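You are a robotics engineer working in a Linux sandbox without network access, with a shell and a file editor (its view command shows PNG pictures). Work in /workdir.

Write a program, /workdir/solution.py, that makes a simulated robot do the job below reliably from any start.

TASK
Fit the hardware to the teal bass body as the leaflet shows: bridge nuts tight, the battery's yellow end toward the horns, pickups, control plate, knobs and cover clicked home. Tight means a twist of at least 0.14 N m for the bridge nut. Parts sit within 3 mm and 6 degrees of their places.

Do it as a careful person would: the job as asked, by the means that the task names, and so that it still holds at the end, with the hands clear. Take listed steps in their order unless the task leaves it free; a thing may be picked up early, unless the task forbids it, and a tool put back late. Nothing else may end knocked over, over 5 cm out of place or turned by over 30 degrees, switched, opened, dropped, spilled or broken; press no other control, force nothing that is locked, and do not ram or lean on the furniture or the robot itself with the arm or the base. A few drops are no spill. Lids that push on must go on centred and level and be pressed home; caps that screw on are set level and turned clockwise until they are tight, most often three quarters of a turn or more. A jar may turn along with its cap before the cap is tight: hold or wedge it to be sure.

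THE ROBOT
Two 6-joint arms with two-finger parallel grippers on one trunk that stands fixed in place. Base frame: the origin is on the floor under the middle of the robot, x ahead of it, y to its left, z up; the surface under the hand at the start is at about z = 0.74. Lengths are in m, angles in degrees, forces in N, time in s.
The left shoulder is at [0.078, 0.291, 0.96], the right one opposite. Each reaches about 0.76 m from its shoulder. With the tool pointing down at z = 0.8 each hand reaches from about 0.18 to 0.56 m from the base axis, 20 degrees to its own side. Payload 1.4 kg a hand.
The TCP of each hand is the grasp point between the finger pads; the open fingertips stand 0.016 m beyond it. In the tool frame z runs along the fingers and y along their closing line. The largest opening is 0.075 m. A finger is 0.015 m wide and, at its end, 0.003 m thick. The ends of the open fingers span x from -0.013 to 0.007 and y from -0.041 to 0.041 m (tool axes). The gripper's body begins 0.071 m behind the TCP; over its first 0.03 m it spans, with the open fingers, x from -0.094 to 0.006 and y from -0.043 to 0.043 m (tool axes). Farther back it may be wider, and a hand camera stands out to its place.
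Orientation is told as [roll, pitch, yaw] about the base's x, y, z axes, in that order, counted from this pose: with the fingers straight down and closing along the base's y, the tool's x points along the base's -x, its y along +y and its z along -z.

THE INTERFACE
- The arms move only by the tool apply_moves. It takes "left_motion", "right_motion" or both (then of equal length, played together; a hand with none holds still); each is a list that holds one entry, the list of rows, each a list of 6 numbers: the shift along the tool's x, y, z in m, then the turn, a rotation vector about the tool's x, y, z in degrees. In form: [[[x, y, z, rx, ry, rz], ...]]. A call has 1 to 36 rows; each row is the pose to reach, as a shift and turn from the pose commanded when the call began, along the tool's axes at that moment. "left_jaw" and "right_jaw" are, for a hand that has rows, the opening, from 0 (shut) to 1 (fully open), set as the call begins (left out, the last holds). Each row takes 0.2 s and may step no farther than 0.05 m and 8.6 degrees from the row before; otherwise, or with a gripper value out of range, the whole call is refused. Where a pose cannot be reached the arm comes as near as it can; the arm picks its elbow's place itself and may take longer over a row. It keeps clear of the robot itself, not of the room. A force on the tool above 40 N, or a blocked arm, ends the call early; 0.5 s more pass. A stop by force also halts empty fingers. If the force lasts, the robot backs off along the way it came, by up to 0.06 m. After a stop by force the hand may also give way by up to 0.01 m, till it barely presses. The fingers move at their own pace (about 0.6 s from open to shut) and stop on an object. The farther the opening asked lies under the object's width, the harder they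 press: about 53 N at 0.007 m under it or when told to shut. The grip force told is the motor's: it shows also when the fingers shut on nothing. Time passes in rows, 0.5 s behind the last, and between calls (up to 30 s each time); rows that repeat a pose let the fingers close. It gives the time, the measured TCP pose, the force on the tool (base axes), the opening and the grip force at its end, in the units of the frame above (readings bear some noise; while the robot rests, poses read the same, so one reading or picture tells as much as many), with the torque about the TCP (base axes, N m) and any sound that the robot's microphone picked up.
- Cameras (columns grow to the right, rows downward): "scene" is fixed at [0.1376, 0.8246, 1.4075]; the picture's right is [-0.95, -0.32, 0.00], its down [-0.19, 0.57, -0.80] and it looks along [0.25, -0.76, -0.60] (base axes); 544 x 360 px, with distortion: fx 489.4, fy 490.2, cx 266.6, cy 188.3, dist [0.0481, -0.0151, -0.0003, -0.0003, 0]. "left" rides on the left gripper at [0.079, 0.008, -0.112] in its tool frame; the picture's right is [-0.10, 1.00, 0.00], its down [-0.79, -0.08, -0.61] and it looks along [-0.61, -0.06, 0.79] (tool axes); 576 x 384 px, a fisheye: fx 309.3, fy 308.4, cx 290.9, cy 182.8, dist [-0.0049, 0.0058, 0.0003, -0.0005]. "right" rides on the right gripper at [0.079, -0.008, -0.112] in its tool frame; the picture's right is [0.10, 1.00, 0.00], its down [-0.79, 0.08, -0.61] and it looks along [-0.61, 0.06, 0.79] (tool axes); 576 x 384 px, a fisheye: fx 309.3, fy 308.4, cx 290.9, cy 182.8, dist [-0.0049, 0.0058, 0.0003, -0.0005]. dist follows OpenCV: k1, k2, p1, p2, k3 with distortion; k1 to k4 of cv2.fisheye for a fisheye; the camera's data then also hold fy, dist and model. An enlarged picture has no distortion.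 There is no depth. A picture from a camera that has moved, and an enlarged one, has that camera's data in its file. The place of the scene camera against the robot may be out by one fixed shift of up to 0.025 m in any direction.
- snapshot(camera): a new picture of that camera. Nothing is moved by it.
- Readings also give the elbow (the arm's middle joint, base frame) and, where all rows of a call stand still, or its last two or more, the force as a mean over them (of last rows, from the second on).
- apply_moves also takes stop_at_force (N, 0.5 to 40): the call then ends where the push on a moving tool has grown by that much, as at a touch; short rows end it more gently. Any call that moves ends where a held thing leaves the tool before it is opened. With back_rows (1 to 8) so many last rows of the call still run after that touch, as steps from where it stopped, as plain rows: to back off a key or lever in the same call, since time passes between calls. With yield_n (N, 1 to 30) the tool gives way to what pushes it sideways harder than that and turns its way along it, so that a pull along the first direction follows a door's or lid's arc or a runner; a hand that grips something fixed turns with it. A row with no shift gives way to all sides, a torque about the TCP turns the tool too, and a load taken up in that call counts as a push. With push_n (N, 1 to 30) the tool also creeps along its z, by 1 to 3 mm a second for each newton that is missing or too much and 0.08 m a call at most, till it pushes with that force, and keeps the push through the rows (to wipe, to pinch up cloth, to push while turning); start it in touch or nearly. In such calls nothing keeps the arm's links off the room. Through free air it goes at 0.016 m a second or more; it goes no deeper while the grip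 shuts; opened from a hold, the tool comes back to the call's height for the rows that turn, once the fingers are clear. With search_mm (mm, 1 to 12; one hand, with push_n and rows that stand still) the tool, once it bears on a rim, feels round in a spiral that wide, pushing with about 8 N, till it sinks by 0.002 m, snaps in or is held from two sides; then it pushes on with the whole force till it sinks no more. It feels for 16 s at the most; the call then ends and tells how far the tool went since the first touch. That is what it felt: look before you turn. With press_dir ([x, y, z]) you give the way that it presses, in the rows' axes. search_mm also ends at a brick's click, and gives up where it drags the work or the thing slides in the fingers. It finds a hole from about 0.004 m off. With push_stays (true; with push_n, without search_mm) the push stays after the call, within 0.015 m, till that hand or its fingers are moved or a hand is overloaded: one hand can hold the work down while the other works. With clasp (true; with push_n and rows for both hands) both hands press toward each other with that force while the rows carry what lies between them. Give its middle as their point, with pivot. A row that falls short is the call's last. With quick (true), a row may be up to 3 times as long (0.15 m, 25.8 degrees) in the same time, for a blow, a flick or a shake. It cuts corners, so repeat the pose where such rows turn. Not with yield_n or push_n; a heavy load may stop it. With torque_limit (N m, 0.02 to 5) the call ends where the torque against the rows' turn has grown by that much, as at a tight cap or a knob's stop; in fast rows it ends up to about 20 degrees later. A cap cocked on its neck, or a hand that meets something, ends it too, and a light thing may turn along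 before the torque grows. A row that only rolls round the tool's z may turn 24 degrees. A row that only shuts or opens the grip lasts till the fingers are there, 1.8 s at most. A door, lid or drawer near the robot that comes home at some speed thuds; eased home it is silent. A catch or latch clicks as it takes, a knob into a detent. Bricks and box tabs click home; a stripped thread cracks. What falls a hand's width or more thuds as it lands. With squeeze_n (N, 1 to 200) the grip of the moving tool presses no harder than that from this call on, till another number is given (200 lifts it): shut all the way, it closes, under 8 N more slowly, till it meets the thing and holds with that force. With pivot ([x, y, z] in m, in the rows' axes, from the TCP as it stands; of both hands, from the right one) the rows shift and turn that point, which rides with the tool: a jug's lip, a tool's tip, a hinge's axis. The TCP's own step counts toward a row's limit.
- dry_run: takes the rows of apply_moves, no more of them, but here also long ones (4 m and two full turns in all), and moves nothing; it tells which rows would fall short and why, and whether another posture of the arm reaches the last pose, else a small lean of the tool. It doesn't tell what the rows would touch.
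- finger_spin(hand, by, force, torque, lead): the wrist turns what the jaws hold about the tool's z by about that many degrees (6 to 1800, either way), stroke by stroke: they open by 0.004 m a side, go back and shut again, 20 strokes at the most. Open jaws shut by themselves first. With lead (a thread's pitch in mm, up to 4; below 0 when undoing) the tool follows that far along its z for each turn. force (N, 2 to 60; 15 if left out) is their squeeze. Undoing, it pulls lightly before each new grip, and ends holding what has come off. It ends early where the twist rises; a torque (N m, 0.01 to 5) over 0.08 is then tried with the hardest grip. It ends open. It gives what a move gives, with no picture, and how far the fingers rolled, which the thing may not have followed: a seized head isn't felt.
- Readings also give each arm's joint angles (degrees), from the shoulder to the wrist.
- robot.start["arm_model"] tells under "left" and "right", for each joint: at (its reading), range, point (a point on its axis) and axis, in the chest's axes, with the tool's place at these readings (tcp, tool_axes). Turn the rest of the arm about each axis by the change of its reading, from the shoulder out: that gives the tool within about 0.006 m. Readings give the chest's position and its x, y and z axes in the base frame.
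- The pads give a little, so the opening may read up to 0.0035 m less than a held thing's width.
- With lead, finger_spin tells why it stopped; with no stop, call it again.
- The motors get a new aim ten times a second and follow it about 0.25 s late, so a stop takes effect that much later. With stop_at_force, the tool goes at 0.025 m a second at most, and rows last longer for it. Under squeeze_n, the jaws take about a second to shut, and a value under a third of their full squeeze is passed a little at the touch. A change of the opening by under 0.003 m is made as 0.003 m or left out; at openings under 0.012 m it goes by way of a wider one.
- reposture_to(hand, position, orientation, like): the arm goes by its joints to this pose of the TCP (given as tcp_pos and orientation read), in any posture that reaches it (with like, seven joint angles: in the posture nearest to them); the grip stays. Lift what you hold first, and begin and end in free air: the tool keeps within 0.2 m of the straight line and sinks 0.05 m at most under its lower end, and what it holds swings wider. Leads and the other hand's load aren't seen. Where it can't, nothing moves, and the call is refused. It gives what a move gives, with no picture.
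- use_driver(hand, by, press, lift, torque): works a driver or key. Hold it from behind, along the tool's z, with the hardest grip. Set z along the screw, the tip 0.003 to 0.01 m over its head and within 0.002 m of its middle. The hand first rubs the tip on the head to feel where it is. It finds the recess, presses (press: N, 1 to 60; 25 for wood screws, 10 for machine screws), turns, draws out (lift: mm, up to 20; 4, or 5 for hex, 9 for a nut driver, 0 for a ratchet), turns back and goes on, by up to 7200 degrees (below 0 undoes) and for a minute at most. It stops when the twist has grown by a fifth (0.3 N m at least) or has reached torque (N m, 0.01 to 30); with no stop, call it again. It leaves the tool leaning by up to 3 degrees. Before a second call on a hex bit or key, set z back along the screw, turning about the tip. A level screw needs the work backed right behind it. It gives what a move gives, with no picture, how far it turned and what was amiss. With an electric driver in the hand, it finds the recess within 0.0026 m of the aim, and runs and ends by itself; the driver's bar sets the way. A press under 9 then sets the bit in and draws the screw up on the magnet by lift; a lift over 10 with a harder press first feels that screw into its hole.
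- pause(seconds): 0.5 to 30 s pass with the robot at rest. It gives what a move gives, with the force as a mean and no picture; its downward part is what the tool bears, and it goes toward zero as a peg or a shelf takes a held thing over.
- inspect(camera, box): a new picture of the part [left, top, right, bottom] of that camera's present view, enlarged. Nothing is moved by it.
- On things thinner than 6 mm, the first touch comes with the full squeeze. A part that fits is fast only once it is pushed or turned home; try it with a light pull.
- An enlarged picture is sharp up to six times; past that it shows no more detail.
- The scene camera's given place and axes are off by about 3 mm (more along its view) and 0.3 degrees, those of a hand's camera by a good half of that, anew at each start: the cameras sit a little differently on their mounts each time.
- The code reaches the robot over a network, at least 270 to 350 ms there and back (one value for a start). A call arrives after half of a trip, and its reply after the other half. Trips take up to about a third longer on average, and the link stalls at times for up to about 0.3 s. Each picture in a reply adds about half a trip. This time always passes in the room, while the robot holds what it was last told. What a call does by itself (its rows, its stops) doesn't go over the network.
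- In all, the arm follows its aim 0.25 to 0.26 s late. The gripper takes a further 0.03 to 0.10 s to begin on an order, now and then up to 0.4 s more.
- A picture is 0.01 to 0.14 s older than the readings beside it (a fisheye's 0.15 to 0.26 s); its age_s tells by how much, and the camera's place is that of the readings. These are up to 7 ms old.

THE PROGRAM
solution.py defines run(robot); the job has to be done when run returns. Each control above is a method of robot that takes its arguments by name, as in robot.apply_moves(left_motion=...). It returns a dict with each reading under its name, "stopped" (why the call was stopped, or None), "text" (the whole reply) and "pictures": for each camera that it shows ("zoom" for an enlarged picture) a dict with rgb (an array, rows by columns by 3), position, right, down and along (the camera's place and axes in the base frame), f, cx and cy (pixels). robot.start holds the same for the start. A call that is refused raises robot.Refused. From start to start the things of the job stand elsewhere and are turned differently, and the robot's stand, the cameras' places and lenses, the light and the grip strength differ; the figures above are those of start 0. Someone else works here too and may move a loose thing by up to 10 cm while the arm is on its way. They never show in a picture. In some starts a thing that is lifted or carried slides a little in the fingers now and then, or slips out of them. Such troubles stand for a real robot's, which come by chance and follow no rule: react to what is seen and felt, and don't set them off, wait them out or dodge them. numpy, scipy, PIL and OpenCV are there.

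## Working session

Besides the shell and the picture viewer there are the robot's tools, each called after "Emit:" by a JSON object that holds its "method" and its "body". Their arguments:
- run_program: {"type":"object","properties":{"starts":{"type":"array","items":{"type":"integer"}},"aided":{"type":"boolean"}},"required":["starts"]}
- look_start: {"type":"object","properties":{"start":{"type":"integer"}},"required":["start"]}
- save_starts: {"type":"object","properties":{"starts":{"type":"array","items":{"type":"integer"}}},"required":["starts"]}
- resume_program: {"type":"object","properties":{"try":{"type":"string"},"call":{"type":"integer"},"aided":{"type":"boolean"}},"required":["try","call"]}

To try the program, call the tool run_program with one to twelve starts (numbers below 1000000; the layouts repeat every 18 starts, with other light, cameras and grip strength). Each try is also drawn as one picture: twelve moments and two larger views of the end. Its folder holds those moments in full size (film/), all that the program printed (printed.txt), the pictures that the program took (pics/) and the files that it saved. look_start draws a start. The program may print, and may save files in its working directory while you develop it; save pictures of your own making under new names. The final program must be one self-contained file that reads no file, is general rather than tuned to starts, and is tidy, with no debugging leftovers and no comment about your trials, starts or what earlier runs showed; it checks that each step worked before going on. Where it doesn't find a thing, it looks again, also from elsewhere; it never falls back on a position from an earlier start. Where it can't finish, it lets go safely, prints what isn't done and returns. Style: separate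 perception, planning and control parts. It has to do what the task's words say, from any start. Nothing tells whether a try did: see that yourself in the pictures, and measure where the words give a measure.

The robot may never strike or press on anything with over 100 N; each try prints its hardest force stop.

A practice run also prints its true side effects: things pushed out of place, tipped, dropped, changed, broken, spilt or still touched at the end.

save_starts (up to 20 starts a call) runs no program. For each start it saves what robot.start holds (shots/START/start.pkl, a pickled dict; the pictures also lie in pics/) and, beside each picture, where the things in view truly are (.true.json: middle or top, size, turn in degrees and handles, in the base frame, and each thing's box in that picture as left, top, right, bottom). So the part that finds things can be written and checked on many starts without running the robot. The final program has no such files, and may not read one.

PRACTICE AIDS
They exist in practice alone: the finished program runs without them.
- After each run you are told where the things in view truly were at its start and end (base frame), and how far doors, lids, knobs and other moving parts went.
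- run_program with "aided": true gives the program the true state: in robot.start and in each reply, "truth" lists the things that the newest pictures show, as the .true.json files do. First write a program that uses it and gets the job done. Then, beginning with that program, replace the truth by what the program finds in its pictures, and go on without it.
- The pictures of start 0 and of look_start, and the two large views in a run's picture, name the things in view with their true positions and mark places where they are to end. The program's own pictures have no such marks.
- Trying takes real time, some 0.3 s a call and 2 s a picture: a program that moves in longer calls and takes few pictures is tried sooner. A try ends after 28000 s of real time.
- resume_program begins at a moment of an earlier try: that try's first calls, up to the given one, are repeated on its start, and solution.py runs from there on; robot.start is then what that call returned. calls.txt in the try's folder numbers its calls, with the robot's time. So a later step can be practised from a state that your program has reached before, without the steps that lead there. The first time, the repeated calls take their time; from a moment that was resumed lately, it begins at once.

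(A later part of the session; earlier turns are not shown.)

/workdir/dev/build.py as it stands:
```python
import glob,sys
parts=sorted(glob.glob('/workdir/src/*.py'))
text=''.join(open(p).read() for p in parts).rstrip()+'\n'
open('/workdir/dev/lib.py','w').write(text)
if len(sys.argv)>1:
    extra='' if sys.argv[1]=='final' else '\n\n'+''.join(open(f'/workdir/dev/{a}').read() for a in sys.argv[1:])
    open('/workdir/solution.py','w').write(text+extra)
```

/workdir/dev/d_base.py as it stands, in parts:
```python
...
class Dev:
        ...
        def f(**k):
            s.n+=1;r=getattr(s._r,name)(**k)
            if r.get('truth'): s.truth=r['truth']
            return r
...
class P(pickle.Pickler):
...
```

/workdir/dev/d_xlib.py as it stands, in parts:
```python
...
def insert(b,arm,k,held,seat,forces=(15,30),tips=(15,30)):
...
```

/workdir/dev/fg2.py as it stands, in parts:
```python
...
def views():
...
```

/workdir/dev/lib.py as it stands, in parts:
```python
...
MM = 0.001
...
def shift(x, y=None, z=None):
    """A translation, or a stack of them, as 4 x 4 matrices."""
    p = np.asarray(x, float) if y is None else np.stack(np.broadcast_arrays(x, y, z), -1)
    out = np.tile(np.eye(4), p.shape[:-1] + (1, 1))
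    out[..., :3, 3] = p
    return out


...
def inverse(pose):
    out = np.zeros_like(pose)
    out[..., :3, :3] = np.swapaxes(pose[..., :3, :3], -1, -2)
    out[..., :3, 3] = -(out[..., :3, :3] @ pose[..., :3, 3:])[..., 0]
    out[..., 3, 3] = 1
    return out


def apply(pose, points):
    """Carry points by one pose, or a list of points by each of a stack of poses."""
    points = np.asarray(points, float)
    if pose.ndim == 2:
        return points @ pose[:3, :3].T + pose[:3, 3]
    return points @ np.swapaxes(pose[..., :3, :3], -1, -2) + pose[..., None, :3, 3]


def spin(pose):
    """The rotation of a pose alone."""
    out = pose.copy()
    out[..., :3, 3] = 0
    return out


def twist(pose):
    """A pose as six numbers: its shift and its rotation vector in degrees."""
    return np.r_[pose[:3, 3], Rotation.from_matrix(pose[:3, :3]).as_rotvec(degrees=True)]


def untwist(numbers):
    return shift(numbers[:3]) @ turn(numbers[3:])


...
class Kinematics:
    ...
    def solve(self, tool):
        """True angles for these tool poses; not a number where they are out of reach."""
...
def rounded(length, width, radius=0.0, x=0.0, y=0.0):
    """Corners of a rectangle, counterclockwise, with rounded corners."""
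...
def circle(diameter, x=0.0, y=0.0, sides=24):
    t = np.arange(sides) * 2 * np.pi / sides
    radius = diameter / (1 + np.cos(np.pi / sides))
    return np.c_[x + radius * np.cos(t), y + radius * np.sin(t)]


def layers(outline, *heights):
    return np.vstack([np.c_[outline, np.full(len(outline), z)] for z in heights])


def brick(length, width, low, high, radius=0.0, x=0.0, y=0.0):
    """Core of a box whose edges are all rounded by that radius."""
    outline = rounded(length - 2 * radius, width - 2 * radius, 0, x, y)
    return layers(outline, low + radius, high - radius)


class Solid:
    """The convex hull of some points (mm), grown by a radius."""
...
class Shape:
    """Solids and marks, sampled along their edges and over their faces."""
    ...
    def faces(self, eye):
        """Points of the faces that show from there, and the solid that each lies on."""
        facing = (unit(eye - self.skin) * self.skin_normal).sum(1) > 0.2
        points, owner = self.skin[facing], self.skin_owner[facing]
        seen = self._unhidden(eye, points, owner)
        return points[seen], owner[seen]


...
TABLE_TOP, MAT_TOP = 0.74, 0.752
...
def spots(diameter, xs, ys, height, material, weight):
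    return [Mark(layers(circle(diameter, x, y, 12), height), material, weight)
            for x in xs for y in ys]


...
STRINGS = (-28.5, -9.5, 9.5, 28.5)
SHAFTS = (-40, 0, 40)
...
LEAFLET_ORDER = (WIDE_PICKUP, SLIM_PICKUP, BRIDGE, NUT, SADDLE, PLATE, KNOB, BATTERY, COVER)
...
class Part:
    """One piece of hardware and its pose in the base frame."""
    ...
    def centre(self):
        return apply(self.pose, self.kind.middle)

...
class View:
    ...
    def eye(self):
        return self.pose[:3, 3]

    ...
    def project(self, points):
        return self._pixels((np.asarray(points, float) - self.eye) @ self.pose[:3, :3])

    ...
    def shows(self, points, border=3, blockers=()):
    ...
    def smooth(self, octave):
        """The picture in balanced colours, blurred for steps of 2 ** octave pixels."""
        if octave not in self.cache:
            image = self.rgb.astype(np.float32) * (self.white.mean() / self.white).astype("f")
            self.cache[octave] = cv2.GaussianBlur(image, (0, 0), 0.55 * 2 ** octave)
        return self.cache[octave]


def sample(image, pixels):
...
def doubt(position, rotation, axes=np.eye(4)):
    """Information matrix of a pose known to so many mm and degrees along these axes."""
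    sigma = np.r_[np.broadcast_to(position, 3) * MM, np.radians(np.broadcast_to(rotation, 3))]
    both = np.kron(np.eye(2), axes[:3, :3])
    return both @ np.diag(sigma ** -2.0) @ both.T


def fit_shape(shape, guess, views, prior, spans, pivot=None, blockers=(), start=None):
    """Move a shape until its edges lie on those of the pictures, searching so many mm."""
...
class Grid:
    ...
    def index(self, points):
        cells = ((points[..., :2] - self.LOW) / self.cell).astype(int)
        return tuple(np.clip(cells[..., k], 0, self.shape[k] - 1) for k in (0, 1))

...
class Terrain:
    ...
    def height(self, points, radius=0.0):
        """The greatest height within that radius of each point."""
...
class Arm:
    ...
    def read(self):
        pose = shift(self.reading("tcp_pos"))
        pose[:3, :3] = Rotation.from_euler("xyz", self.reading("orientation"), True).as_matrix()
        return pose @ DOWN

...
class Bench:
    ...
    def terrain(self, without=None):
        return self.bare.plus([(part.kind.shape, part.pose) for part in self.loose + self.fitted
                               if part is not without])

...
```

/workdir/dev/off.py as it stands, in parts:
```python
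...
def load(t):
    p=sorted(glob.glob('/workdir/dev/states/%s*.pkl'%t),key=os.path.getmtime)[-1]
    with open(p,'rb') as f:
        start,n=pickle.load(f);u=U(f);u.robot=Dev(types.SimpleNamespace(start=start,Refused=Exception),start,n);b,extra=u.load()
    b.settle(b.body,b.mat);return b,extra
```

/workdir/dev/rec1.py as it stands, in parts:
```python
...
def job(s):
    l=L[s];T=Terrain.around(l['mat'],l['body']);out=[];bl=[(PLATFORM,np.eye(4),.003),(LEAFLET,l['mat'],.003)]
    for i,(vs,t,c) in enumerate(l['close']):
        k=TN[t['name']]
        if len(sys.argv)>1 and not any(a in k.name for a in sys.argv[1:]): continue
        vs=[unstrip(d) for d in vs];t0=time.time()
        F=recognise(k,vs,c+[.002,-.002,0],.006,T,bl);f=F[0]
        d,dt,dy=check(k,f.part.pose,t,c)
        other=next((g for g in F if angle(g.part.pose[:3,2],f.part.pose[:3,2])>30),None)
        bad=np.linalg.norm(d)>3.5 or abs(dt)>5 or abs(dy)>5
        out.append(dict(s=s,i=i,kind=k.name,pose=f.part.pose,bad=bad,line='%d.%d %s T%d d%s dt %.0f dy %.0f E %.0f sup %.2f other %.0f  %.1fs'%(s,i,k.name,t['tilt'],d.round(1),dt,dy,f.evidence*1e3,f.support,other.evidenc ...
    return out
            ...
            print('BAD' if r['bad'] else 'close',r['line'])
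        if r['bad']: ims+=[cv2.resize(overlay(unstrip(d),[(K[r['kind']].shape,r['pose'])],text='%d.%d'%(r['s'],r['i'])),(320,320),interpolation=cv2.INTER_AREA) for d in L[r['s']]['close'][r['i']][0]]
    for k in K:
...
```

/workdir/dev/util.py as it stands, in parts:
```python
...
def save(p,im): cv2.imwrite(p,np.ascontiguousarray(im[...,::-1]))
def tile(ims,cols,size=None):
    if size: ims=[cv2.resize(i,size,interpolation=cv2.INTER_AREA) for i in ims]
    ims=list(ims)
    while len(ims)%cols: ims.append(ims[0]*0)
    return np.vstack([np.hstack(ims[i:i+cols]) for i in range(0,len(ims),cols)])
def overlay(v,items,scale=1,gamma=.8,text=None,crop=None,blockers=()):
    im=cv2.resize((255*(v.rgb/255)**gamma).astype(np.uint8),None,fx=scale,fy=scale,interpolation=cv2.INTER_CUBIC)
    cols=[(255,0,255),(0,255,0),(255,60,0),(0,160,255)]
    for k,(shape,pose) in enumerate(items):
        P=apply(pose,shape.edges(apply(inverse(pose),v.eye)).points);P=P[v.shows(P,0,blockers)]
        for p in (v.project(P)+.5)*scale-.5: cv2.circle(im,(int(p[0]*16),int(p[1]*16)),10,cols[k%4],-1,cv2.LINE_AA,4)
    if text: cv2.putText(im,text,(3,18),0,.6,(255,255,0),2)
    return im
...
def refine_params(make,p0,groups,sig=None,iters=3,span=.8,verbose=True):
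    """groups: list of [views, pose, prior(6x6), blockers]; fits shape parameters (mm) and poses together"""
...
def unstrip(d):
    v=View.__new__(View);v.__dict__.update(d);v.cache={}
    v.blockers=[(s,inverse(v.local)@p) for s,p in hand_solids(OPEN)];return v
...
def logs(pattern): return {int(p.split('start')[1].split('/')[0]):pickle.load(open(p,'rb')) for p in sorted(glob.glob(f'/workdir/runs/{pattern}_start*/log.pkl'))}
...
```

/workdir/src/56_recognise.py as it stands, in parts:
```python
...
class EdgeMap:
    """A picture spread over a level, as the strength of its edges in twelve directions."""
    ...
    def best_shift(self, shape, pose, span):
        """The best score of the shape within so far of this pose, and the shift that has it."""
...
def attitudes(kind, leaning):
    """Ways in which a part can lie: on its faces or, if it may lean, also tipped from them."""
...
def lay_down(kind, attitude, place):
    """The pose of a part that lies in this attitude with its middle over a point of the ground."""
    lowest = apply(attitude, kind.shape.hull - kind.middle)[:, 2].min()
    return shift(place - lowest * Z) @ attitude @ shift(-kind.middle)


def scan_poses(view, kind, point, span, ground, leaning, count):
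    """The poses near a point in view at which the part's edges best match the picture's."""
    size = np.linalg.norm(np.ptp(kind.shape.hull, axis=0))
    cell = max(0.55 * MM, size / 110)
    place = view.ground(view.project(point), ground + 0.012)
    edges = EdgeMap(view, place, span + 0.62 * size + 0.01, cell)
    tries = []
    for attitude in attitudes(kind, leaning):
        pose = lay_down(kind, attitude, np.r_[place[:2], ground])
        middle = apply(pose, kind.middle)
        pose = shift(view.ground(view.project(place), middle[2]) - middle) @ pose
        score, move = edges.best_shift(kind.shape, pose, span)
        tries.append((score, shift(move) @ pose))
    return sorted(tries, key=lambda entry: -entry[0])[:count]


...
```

View /tmp/a.png

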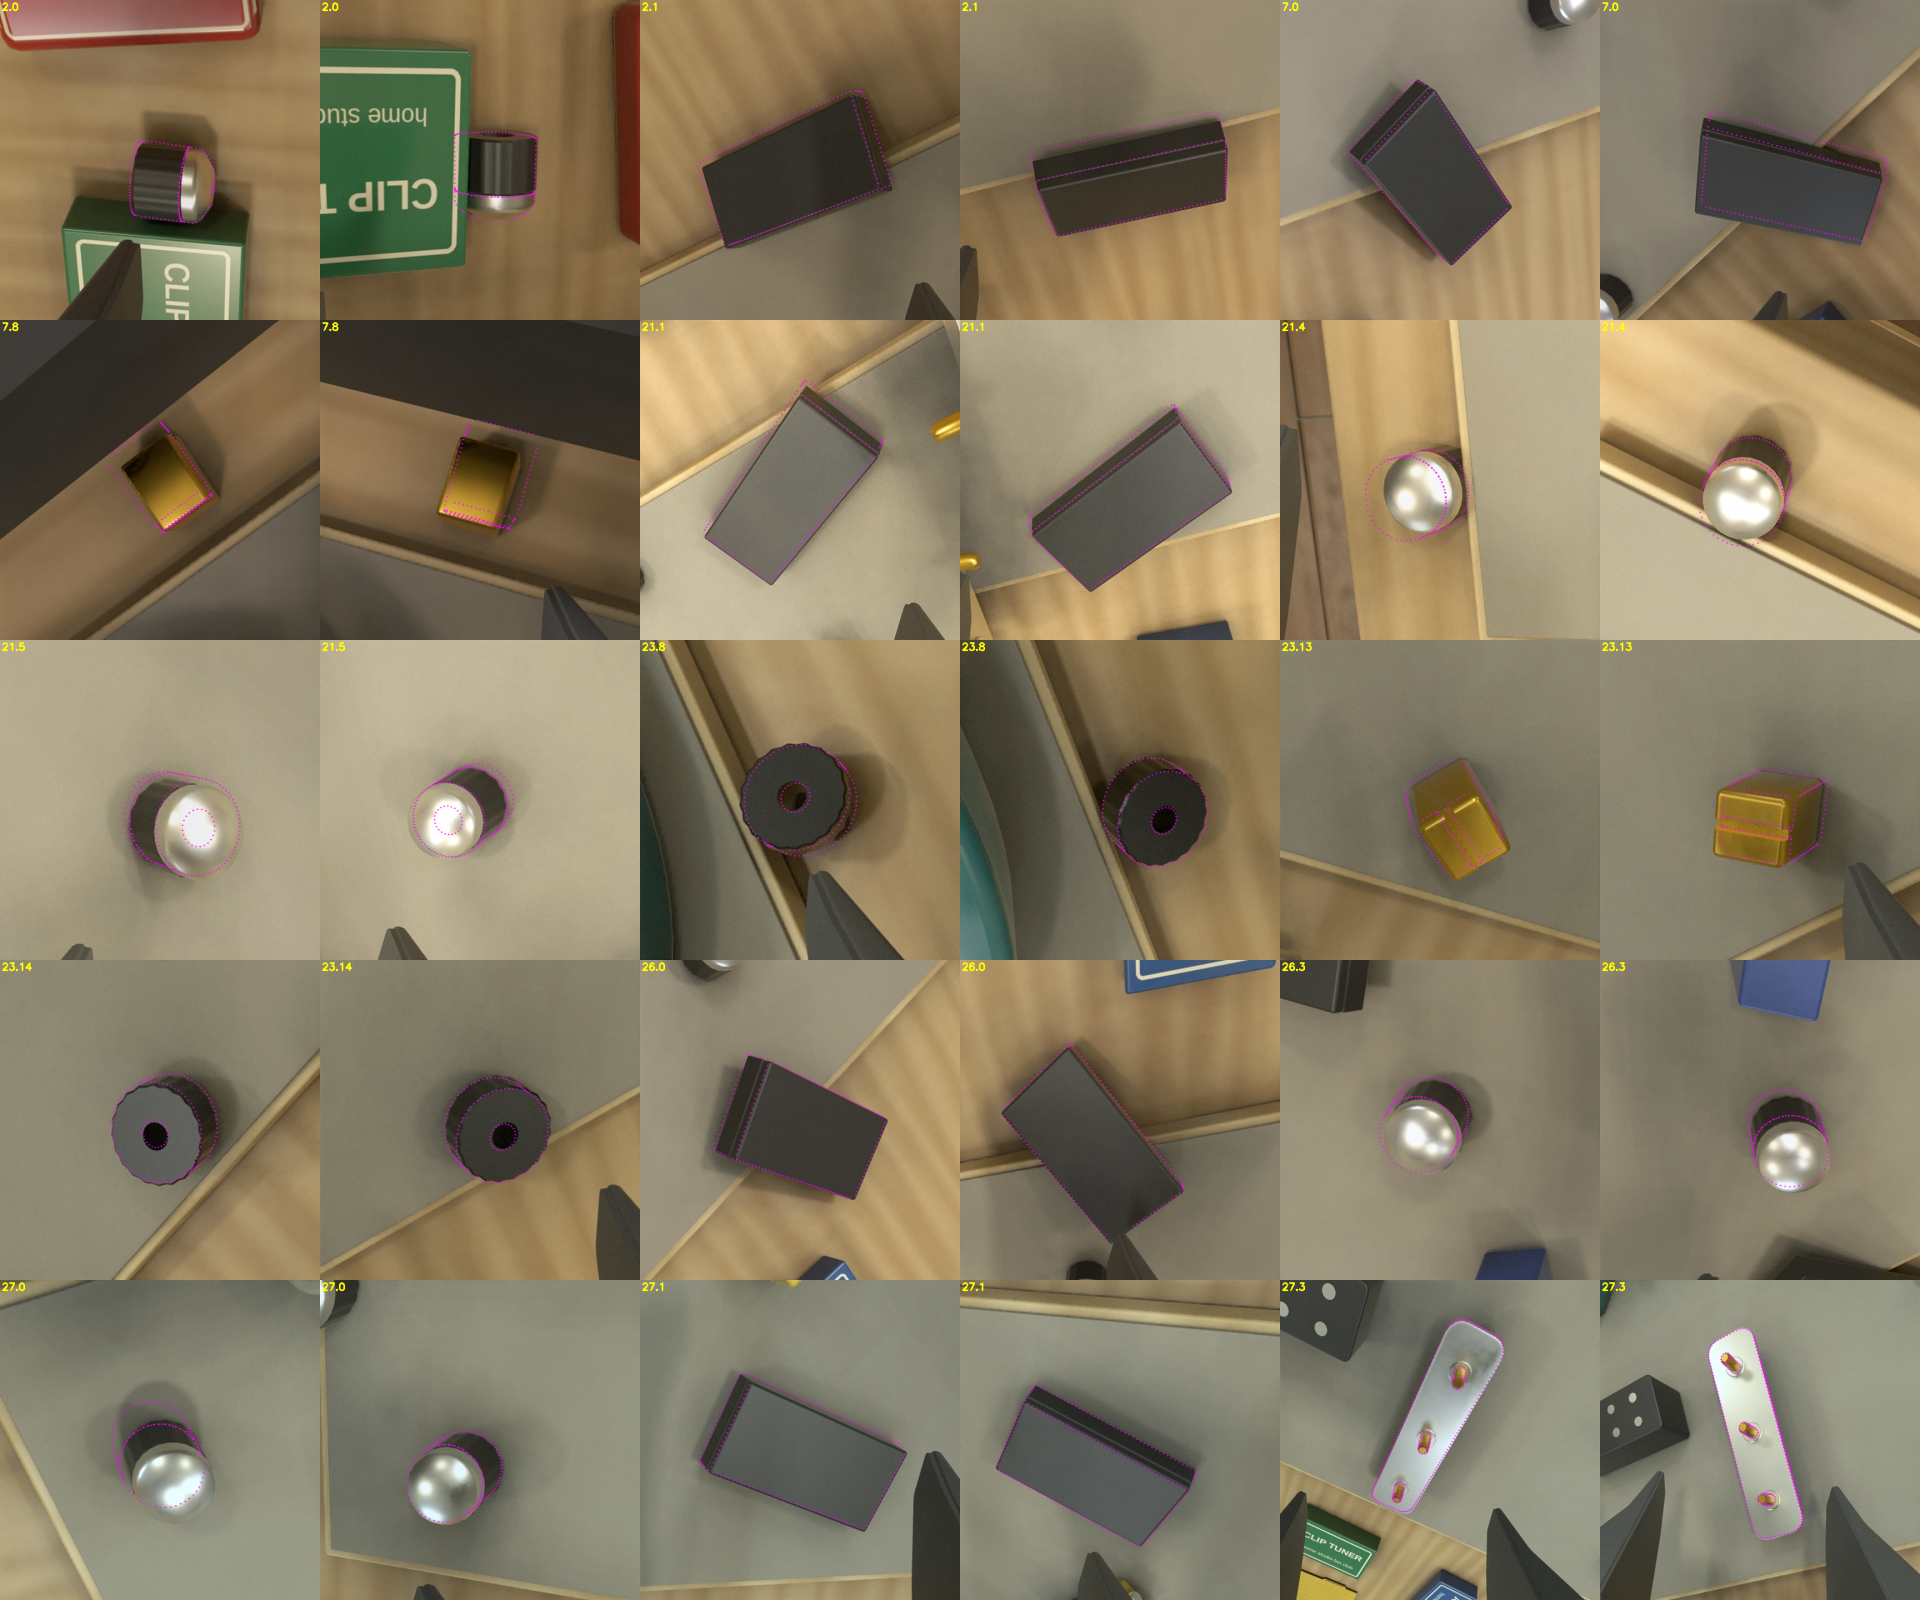

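```bash
cd /workdir && python3 - <<'E'
p='src/56_recognise.py';s=open(p).read()
a=s.index('def scan_poses')
s=s[:a]+'''def scan_poses(views, kind, point, span, ground, leaning):
    """Each attitude's score, and for each view the pose near a point in which it matches best."""
    size = np.linalg.norm(np.ptp(kind.shape.hull, axis=0))
    places = [view.ground(view.project(point), ground + 0.012) for view in views]
    maps = [EdgeMap(view, place, span + 0.62 * size + 0.01, max(0.55 * MM, size / 110))
            for view, place in zip(views, places)]
    tries = []
    for attitude in attitudes(kind, leaning):
        pose = lay_down(kind, attitude, ground * Z)
        middle, total, poses = apply(pose, kind.middle), 0.0, []
        for edges in maps:
            ray = edges.centre - edges.view.eye
            aimed = shift(edges.centre + ray * (middle[2] - edges.centre[2]) / ray[2] - middle) @ pose
            score, move = edges.best_shift(kind.shape, aimed, span)
            total += score / len(maps)
            poses.append(shift(move) @ aimed)
        tries.append((total, poses))
    return sorted(tries, key=lambda entry: -entry[0])


def fit_views(kind, poses, views, prior, blockers):
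    """Fit a part to views whose places are each a little off, from its pose in each of them.

    Returns the common pose, how sure that is, and each view's own fit.
    """
    pivot = np.mean([apply(pose, kind.middle) for pose in poses], 0)
    guess = shift(pivot) @ spin(poses[0]) @ shift(-kind.middle)
    play, degrees = np.linalg.inv(doubt(1.5, 0.3)), np.repeat([1, 180 / np.pi], 3)
    for spans in ((3, 2), (1.5, 1)):
        total, pull, centres = prior.copy(), np.zeros(6), []
        for view, start in zip(views, poses):
            fit = fit_shape(kind.shape, guess, [view], prior, spans, pivot, blockers, start)
            own = twist(shift(-pivot) @ fit.pose @ inverse(guess) @ shift(pivot)) / degrees
            damping = np.linalg.inv(np.eye(6) + fit.information @ play)
            total += damping @ fit.information
            pull += damping @ (fit.information + prior) @ own
            centres.append(apply(fit.pose, kind.middle))
        move = np.linalg.solve(total, pull) * degrees
        common = shift(pivot) @ untwist(move) @ shift(-pivot) @ guess
        poses = [shift(centre) @ spin(common) @ shift(-kind.middle) for centre in centres]
    fits = [fit_shape(kind.shape, pose, [view], doubt(1, 0.7), (1, 0.8), apply(pose, kind.middle),
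                      blockers) for view, pose in zip(views, poses)]
    return common, total, fits


@dataclass
class Finding:
    """A part as some views show it; evidence is the length of edge (m) that speaks for it."""
    part: Part
    evidence: float
    support: float
    fits: list


def recognise(kind, views, point, span, terrain, blockers=()):
    """The pose near a point in which a part of this kind best explains the views."""
    around = point + (kind.shape.reach + span) * np.c_[circle(2, sides=8), np.zeros(8)]
    grounds = terrain.height(np.vstack([point, around]))
    on_mat = np.abs(grounds - MAT_TOP) < 0.002
    uneven = not (on_mat[0] and (grounds > MAT_TOP - 0.002).all())
    ground = (MAT_TOP + TABLE_TOP) / 2 if uneven and on_mat.any() else MAT_TOP if on_mat[0] else TABLE_TOP
    findings = []
    for leaning in {False, uneven}:
        prior = doubt((10, 10, 6 if uneven else 3), 12 if leaning else (1, 1, 8))
        for _, poses in scan_poses(views, kind, point, span, ground, leaning)[:6]:
            pose, _, fits = fit_views(kind, poses, views, prior, blockers)
            length = sum(fit.length for fit in fits)
            support = sum(fit.length * fit.support for fit in fits) / max(length, 1e-9)
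            evidence = length * (support - 0.3) / len(views) * (0.9 if leaning else 1)
            findings.append(Finding(Part(kind, pose), evidence, support, fits))
    return sorted(findings, key=lambda finding: -finding.evidence)
'''
open(p,'w').write(s)
p='dev/rec1.py';s=open(p).read()
s=s.replace("pose=f.part.pose,bad","pose=f.part.pose,poses=[x.pose for x in f.fits],bad").replace("bad=np.linalg.norm(d)>3.5","bad=np.linalg.norm(d)>6.5")
s=s.replace("[(K[r['kind']].shape,r['pose'])]","[(K[r['kind']].shape,p)]").replace("for d in L[r['s']]['close'][r['i']][0]]","for d,p in zip(L[r['s']]['close'][r['i']][0],r['poses'])]")
open(p,'w').write(s)
E
python3 dev/build.py; export OMP_NUM_THREADS=1 OPENBLAS_NUM_THREADS=1; python3 dev/rec1.py
cat > /tmp/c2.py <<'E'
import sys;sys.path.insert(0,'/workdir/dev')
from util import *
L={**logs('029'),**logs('030')};R=pickle.load(open('/tmp/rec1.pkl','rb'));K={k.name:k for k in LEAFLET_ORDER};S={}
for r in R:
    if r['bad']: continue
    k=K[r['kind']]
    for d,p in zip(L[r['s']]['close'][r['i']][0],r['poses']):
        v=unstrip(d);P,o=k.shape.faces(apply(inverse(p),v.eye));P=apply(p,P);ok=v.shows(P);im=np.log(v.smooth(1)+4)
        c=sample(im,v.project(P[ok]));f=np.c_[c.mean(1),c[:,0]-c[:,2],c[:,1]-(c[:,0]+c[:,2])/2]
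        cen=apply(p,k.middle);ring=cen+(k.shape.reach*.9+.008)*np.c_[circle(2),np.zeros(24)];ring[:,2]=.748;ring=ring[v.shows(ring)]
        bg=np.median(sample(im,v.project(ring)).mean(1)) if len(ring) else np.nan;f[:,0]-=bg
        mat=np.array([s.material for s in k.shape.solids])[o[ok]]
        for m in set(mat):
            if (mat==m).sum()>3: S.setdefault((k.name,m),[]).append(np.percentile(f[mat==m],[15,50,85],axis=0))
for key,A in S.items():
    A=np.array(A);q=lambda a:np.nanpercentile(a,[0,10,50,90,100]).round(2)
    print(key,len(A));print('   lum15',q(A[:,0,0]),'lum50',q(A[:,1,0]),'lum85',q(A[:,2,0]));print('   warm50',q(A[:,1,1]),'green50',q(A[:,1,2]))
E
python3 /tmp/c2.py
```

```text
close 2.2 slim pickup T0 d[ 0.9 -0.2 -0.1] dt 0 dy 0 E 122 sup 0.74 other 116  2.5s
close 2.5 wide pickup T0 d[ 0.7  2.3 -2. ] dt 4 dy -0 E 124 sup 0.64 other 120  1.8s
close 7.3 slim pickup T90 d[ 0.5 -2.  -0.6] dt 1 dy 0 E 102 sup 0.67 other 97  1.9s
BAD 7.8 saddle T90 d[-1.4  4.4 20. ] dt -1 dy 0 E 37 sup 0.65 other 29  0.9s
close 18.0 slim pickup T88 d[-2.9  0.9  1. ] dt 3 dy 0 E 123 sup 0.81 other 123  2.3s
close 18.14 bridge nut T154 d[1.8 1.4 2.5] dt -0 dy 0 E 37 sup 0.59 other 36  1.3s
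close 23.4 slim pickup T90 d[1.  1.7 0. ] dt -1 dy 0 E 103 sup 0.67 other 103  1.9s
BAD 26.0 battery cover T19 d[ 3.7 -2.1  2. ] dt 5 dy 1 E 57 sup 0.69 other 27  1.4s
close 26.1 slim pickup T90 d[ 0.5 -0.8 -0.6] dt -0 dy 0 E 78 sup 0.59 other 72  1.9s
close 27.8 saddle T90 d[-1.7  2.3 -1.1] dt 0 dy 0 E 29 sup 0.65 other 27  0.9s
close 29.5 wide pickup T0 d[-1.1 -0.4 -0.4] dt 0 dy 0 E 164 sup 0.71 other 154  0.6s
close 31.2 slim pickup T90 d[0.8 1.3 1.4] dt 2 dy 0 E 118 sup 0.78 other 111  0.6s
close 31.4 wide pickup T0 d[0.1 0.8 0.2] dt 1 dy -0 E 163 sup 0.71 other 150  1.0s
close 34.1 slim pickup T90 d[-2.6 -3.6 -3.9] dt -0 dy 0 E 111 sup 0.76 other 106  2.0s
wide pickup 10 sup [0.63 0.66 0.71] E [124. 135. 161.] t 1.0
slim pickup 10 sup [0.59 0.67 0.72] E [ 78.  96. 107.] t 1.9
bridge 10 sup [0.74 0.74 0.76] E [295. 304. 323.] t 0.7
bridge nut 20 sup [0.59 0.64 0.69] E [36. 42. 51.] t 0.8
saddle 39 sup [0.36 0.56 0.59] E [ 7. 30. 34.] t 0.7
control plate 10 sup [0.66 0.67 0.69] E [168. 192. 198.] t 1.4
knob 30 sup [0.64 0.67 0.69] E [38. 41. 44.] t 0.7
battery 10 sup [0.65 0.69 0.71] E [80. 83. 87.] t 0.7
battery cover 9 sup [0.75 0.79 0.8 ] E [ 78.  91. 100.] t 1.2
('knob', np.str_('black')) 60
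   lum15 [-1.72 -1.47 -1.3  -1.15 -0.97] lum50 [-1.36 -1.31 -1.19 -0.94 -0.08] lum85 [-1.16 -1.04 -0.92 -0.6   0.07]
   warm50 [-0.02  0.01  0.09  0.18  0.54] green50 [-0.    0.01  0.02  0.05  0.08]
('knob', np.str_('chrome')) 60
   lum15 [-0.77 -0.41 -0.21 -0.13  0.08] lum50 [-0.46 -0.14 -0.05  0.13  0.2 ] lum85 [-0.38  0.03  0.45  0.61  0.82]
   warm50 [-0.1  -0.06 -0.01  0.45  0.61] green50 [-0.02 -0.    0.    0.06  0.09]
('battery cover', np.str_('black')) 18
   lum15 [-1.43 -1.39 -1.18 -0.72 -0.48] lum50 [-1.02 -0.97 -0.57 -0.4  -0.35] lum85 [-0.98 -0.93 -0.51 -0.33 -0.18]
   warm50 [-0.21 -0.15 -0.11 -0.04  0.16] green50 [-0.03 -0.03 -0.02 -0.01  0.02]
('slim pickup', np.str_('cream')) 20
   lum15 [-0.59 -0.38 -0.06  0.39  0.42] lum50 [0.03 0.3  0.46 0.62 0.75] lum85 [0.41 0.43 0.54 0.7  0.79]
   warm50 [-0.14 -0.03  0.08  0.13  0.17] green50 [0.01 0.02 0.04 0.05 0.05]
('wide pickup', np.str_('black')) 20
   lum15 [-1.35 -1.22 -1.04 -0.8  -0.66] lum50 [-0.91 -0.87 -0.77 -0.36 -0.18] lum85 [-0.75 -0.74 -0.45 -0.14 -0.01]
   warm50 [-0.14 -0.12 -0.06 -0.02  0.06] green50 [-0.02 -0.02 -0.01  0.    0.01]
('battery', np.str_('yellow')) 20
   lum15 [-0.87 -0.76 -0.59 -0.36  0.18] lum50 [-0.81 -0.63 -0.51 -0.28  0.21] lum85 [-0.08 -0.01  0.18  0.27  0.34]
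   warm50 [0.56 0.8  1.   1.18 1.42] green50 [0.21 0.24 0.34 0.43 0.52]
('battery', np.str_('blue')) 20
   lum15 [-1.21 -1.02 -0.84 -0.3   0.  ] lum50 [-1.05 -0.94 -0.67 -0.09  0.05] lum85 [-0.32 -0.28 -0.17  0.01  0.09]
   warm50 [-0.92 -0.82 -0.64 -0.51 -0.45] green50 [-0.19 -0.19 -0.17 -0.15 -0.14]
('battery', np.str_('chrome')) 8
   lum15 [-0.52 -0.4  -0.26 -0.2  -0.19] lum50 [-0.2  -0.2  -0.19 -0.13 -0.12] lum85 [-0.18 -0.18 -0.14 -0.04  0.04]
   warm50 [0.02 0.02 0.06 0.14 0.14] green50 [0.01 0.01 0.03 0.04 0.04]
('control plate', np.str_('brass')) 19
   lum15 [-1.03 -0.84 -0.66 -0.47 -0.39] lum50 [-0.66 -0.55 -0.38 -0.16 -0.11] lum85 [-0.35 -0.04  0.13  0.38  0.45]
   warm50 [0.48 0.65 1.02 1.27 1.5 ] green50 [0.15 0.21 0.32 0.4  0.48]
('control plate', np.str_('chrome')) 19
   lum15 [-0.53 -0.3   0.12  0.43  0.5 ] lum50 [-0.23 -0.2   0.29  0.5   0.94] lum85 [-0.11  0.02  0.48  0.76  0.95]
   warm50 [-0.22 -0.2  -0.09  0.07  0.1 ] green50 [-0.04 -0.03 -0.01  0.01  0.02]
('control plate', np.str_('steel')) 18
   lum15 [-0.79 -0.47 -0.09  0.09  0.2 ] lum50 [-0.59 -0.24  0.08  0.29  0.31] lum85 [-0.52 -0.16  0.13  0.33  0.54]
   warm50 [-0.18 -0.14 -0.07  0.04  0.08] green50 [-0.05 -0.02  0.    0.02  0.03]
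('saddle', np.str_('brass')) 78
   lum15 [-1.27 -1.12 -0.86 -0.66 -0.14] lum50 [-1.02 -0.9  -0.67 -0.5   0.33] lum85 [-0.77 -0.45 -0.03  0.59  1.1 ]
   warm50 [0.04 0.9  1.19 1.47 2.06] green50 [0.01 0.24 0.36 0.47 0.66]
('bridge', np.str_('chrome')) 20
   lum15 [-0.36 -0.18 -0.07  0.12  0.4 ] lum50 [0.14 0.3  0.54 0.86 0.98] lum85 [0.28 0.46 0.78 0.94 1.05]
   warm50 [-0.25 -0.24 -0.13 -0.04 -0.  ] green50 [-0.07 -0.05 -0.02  0.    0.01]
('bridge nut', np.str_('black')) 40
   lum15 [-2.22 -1.84 -1.44 -1.24 -1.06] lum50 [-1.59 -1.46 -0.94 -0.48 -0.31] lum85 [-1.07 -0.98 -0.79 -0.35 -0.22]
   warm50 [-0.21 -0.17 -0.06  0.21  0.74] green50 [-0.05 -0.03 -0.01  0.07  0.14]
```

```bash
cd /workdir && cat > /tmp/c3.py <<'E'
import sys;sys.path.insert(0,'/workdir/dev')
from util import *
L={**logs('029'),**logs('030')};R=pickle.load(open('/tmp/rec1.pkl','rb'));K={k.name:k for k in LEAFLET_ORDER};ims=[]
for r in R:
    if r['kind']!=sys.argv[1] or (len(sys.argv)>2 and L[r['s']]['close'][r['i']][1]['tilt']<5 and r['sup']>.5): continue
    k=K[r['kind']]
    for d,p in zip(L[r['s']]['close'][r['i']][0],r['poses']):
        v=unstrip(d);im=overlay(v,[],gamma=1);u=v.project(apply(p,np.array([k.middle,k.middle+Z*.03])))
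        cv2.arrowedLine(im,tuple(u[0].astype(int).tolist()),tuple(u[1].astype(int).tolist()),(255,0,255),1)
        im=cv2.resize(im[88:488,88:488],(380,380),interpolation=cv2.INTER_AREA);cv2.putText(im,'%d.%d %.2f %.2f'%(r['s'],r['i'],r['margin'],r['sup']),(3,18),0,.6,(255,255,0),2);ims.append(im)
save('/tmp/a.png',tile(ims,5))
E
python3 /tmp/c3.py "slim pickup"
```

```text
(no output)
```

View /tmp/a.png

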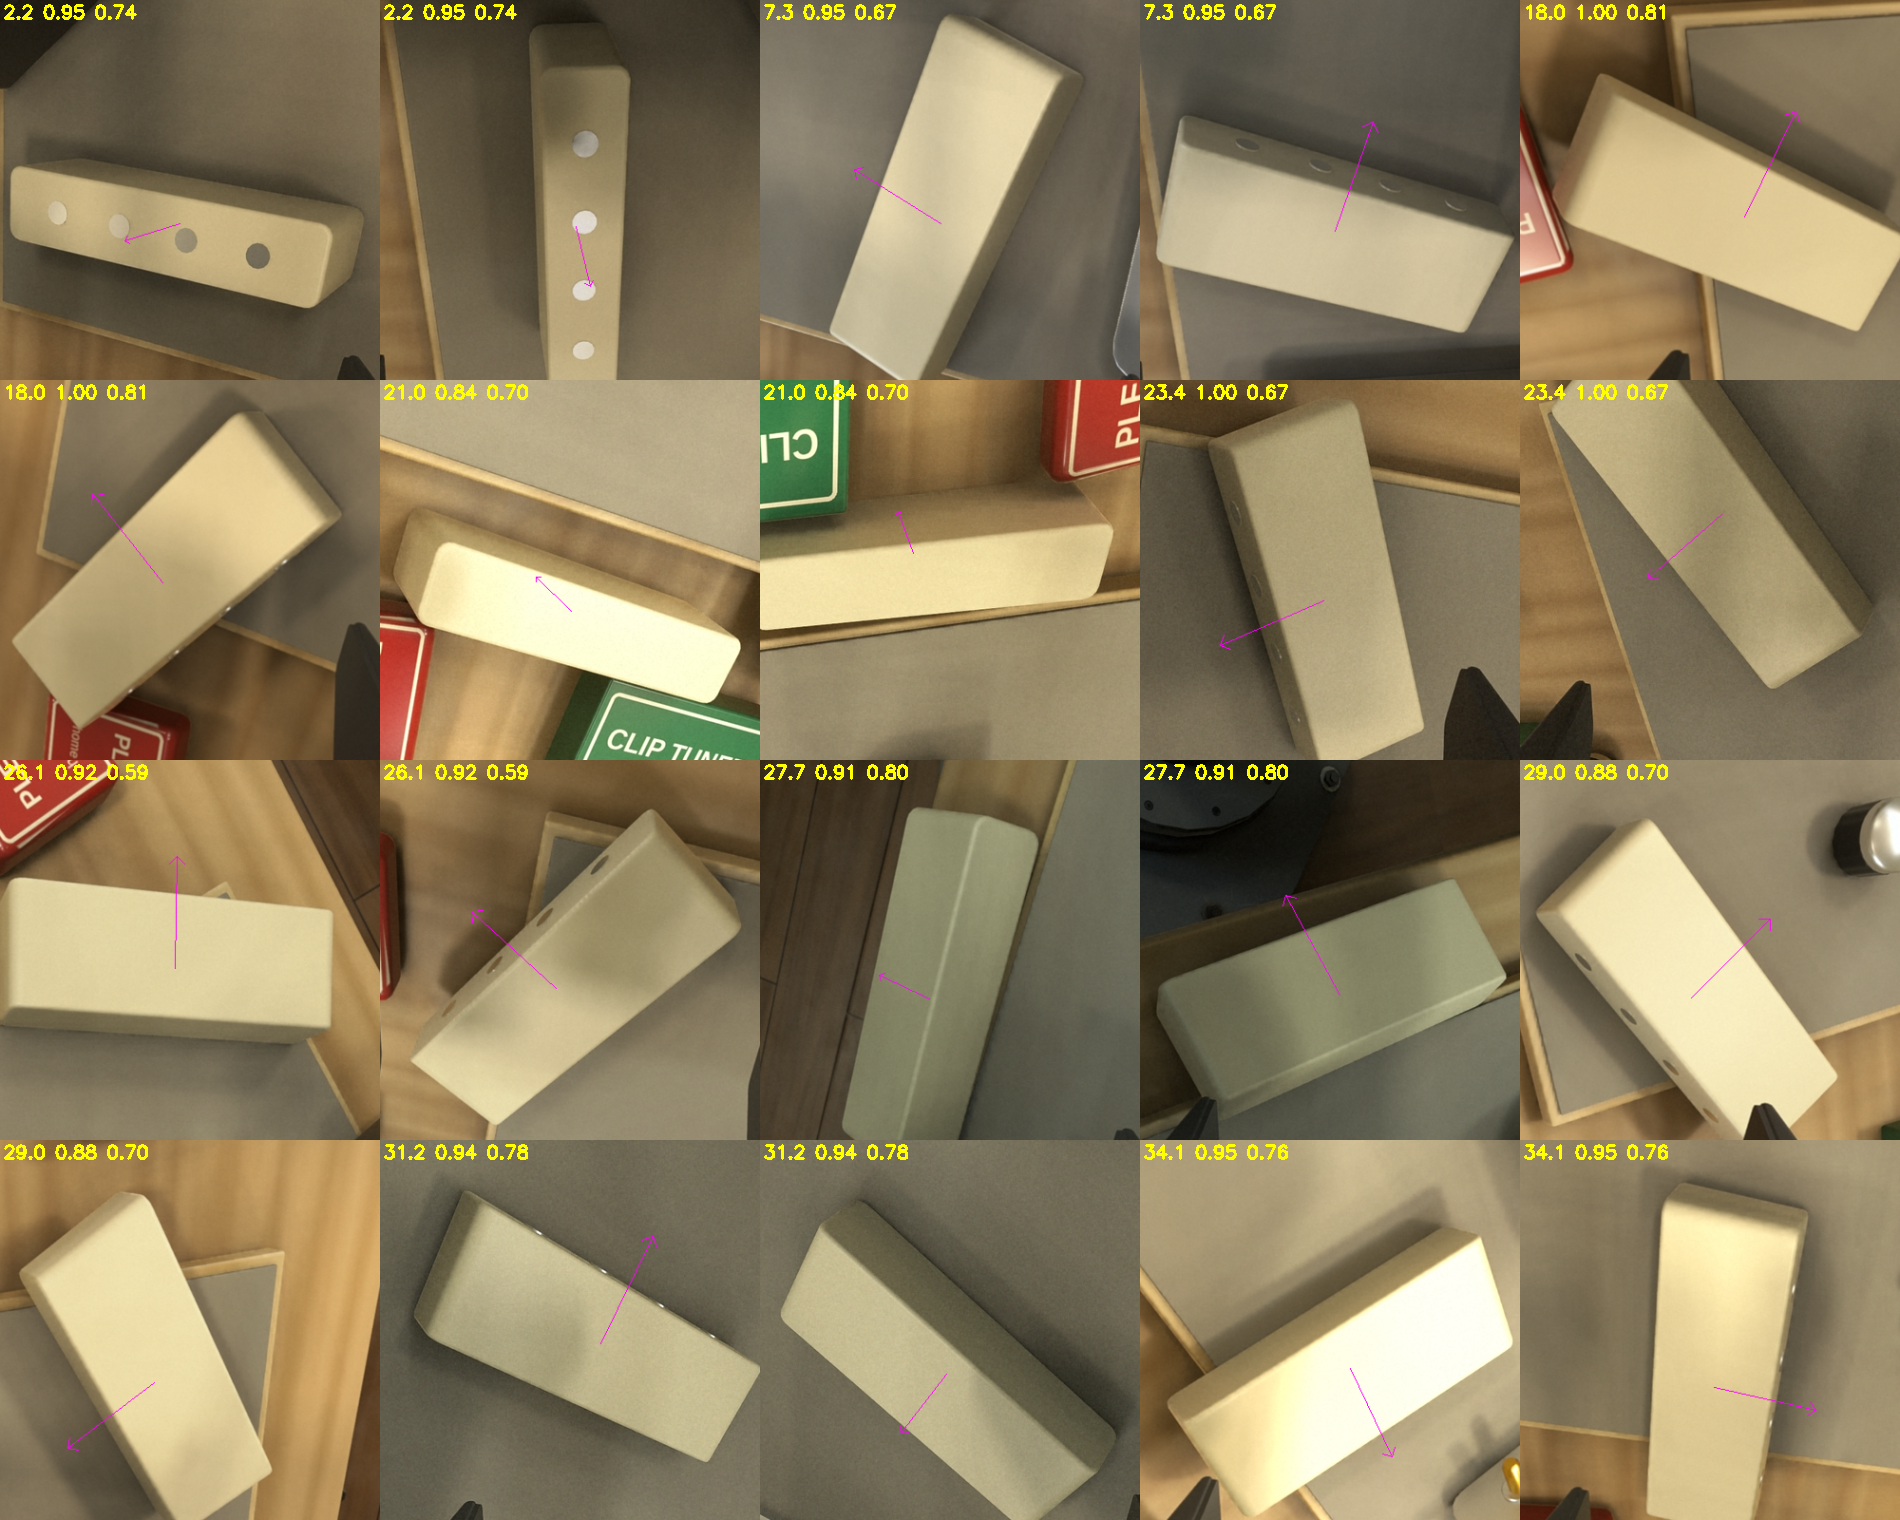

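```bash
cd /workdir && cat > /tmp/m1.py <<'E'
import sys;sys.path.insert(0,'/workdir/dev')
from util import *
L={**logs('029'),**logs('030')};R=pickle.load(open('/tmp/rec1.pkl','rb'));K={k.name:k for k in LEAFLET_ORDER}
def groups(name,skip=()):
    G=[]
    for r in R:
        if r['kind']!=name or r['bad'] or (r['s'],r['i']) in skip: continue
        t=L[r['s']]['close'][r['i']][1];k=K[name]
        for d,p in zip(L[r['s']]['close'][r['i']][0],r['poses']):
            v=unstrip(d);c=apply(p,k.middle);p=shift((c-v.eye)*(t['centre'][2]-c[2])/(c-v.eye)[2])@p
            G.append([[v],p,doubt((5,5,.3),2),[]])
    return G
print([ (t['name'],t['size']) for _,t,_ in L[2]['close']])
def pk(mat,poles):
    def make(a,b,h,r,f,d,ph):
        f=max(f,.05);r=max(r,f+.1)
        return Shape([Solid(layers(rounded(a-2*f,b-2*f,r-f),f,h-f),mat,f)],spots(d,poles,STRINGS,ph,'any',.7),creases=.3)
    return make
refine_params(pk('cream',(0,)),dict(a=20,b=90,h=31.5,r=3.2,f=.8,d=6.1,ph=31.8),groups('slim pickup',[(29,0),(18,0)]),iters=4)
refine_params(pk('black',(-8,8)),dict(a=35.8,b=90,h=31.5,r=3.2,f=.8,d=6.1,ph=31.8),groups('wide pickup'),iters=4)
def cv(a,b,s,h,f,c,d): return Shape([Solid(brick(a,b,0,s),'black'),Solid(brick(c,d,s,h,f),'black',f)],step=1.5)
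refine_params(cv,dict(a=63,b=31.5,s=8,h=12,f=1,c=63,d=31.5),groups('battery cover'),iters=4)
def pl(a,b,r,z0,z1,c,d,r2,sd,sh,cd,ch):
    return Shape([Solid(layers(rounded(a,b,r),z0,z1),'chrome'),Solid(layers(rounded(c,d,r2),0,z0),'steel')]+[Solid(layers(circle(sd,x,0,12),z1+ch,sh),'brass') for x in SHAFTS]+[Solid(layers(circle(cd,x,0,12),z1,z1+ch),'chrome') for x in SHAFTS])
refine_params(pl,dict(a=122,b=29.8,r=7.7,z0=19.6,z1=22.2,c=108,d=22,r2=4.5,sd=5.8,sh=36.2,cd=10.5,ch=1.7),groups('control plate'),iters=4)
E
python3 /tmp/m1.py
```

```text
[('dome knob', [0.019, 0.019, 0.019]), ('battery cover', [0.063, 0.032, 0.012]), ('slim pickup', [0.02, 0.09, 0.032]), ('dome knob', [0.019, 0.019, 0.019]), ('dome knob', [0.019, 0.019, 0.019]), ('wide pickup', [0.036, 0.09, 0.032]), ('bass battery', [0.048, 0.017, 0.026]), ('control plate', [0.122, 0.03, 0.037]), ('string saddle', [0.016, 0.014, 0.02]), ('bass bridge', [0.048, 0.13, 0.011]), ('string saddle', [0.016, 0.014, 0.02]), ('string saddle', [0.016, 0.014, 0.02]), ('string saddle', [0.016, 0.014, 0.02]), ('bridge nut', [0.022, 0.022, 0.014]), ('bridge nut', [0.022, 0.022, 0.014])]
support 0.74 a=20.28(0.04) b=90.70(0.06) h=32.23(0.05) r=3.75(0.08) f=1.23(0.08) d=5.98(0.05) ph=32.64(0.04)
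support 0.80 a=35.92(0.02) b=90.01(0.03) h=33.10(0.06) r=3.64(0.05) f=1.65(0.05) d=6.08(0.01) ph=33.26(0.05)
support 0.81 a=63.15(0.03) b=31.53(0.03) s=8.00(2.00) h=12.22(0.03) f=1.21(0.08) c=63.43(0.04) d=31.78(0.03)
support 0.70 a=122.09(0.05) b=29.79(0.03) r=7.90(0.07) z0=19.60(0.02) z1=22.34(0.02) c=108.44(0.06) d=21.63(0.07) r2=4.32(0.11) sd=5.70(0.02) sh=36.03(0.03) cd=10.56(0.04) ch=2.01(0.02)
```

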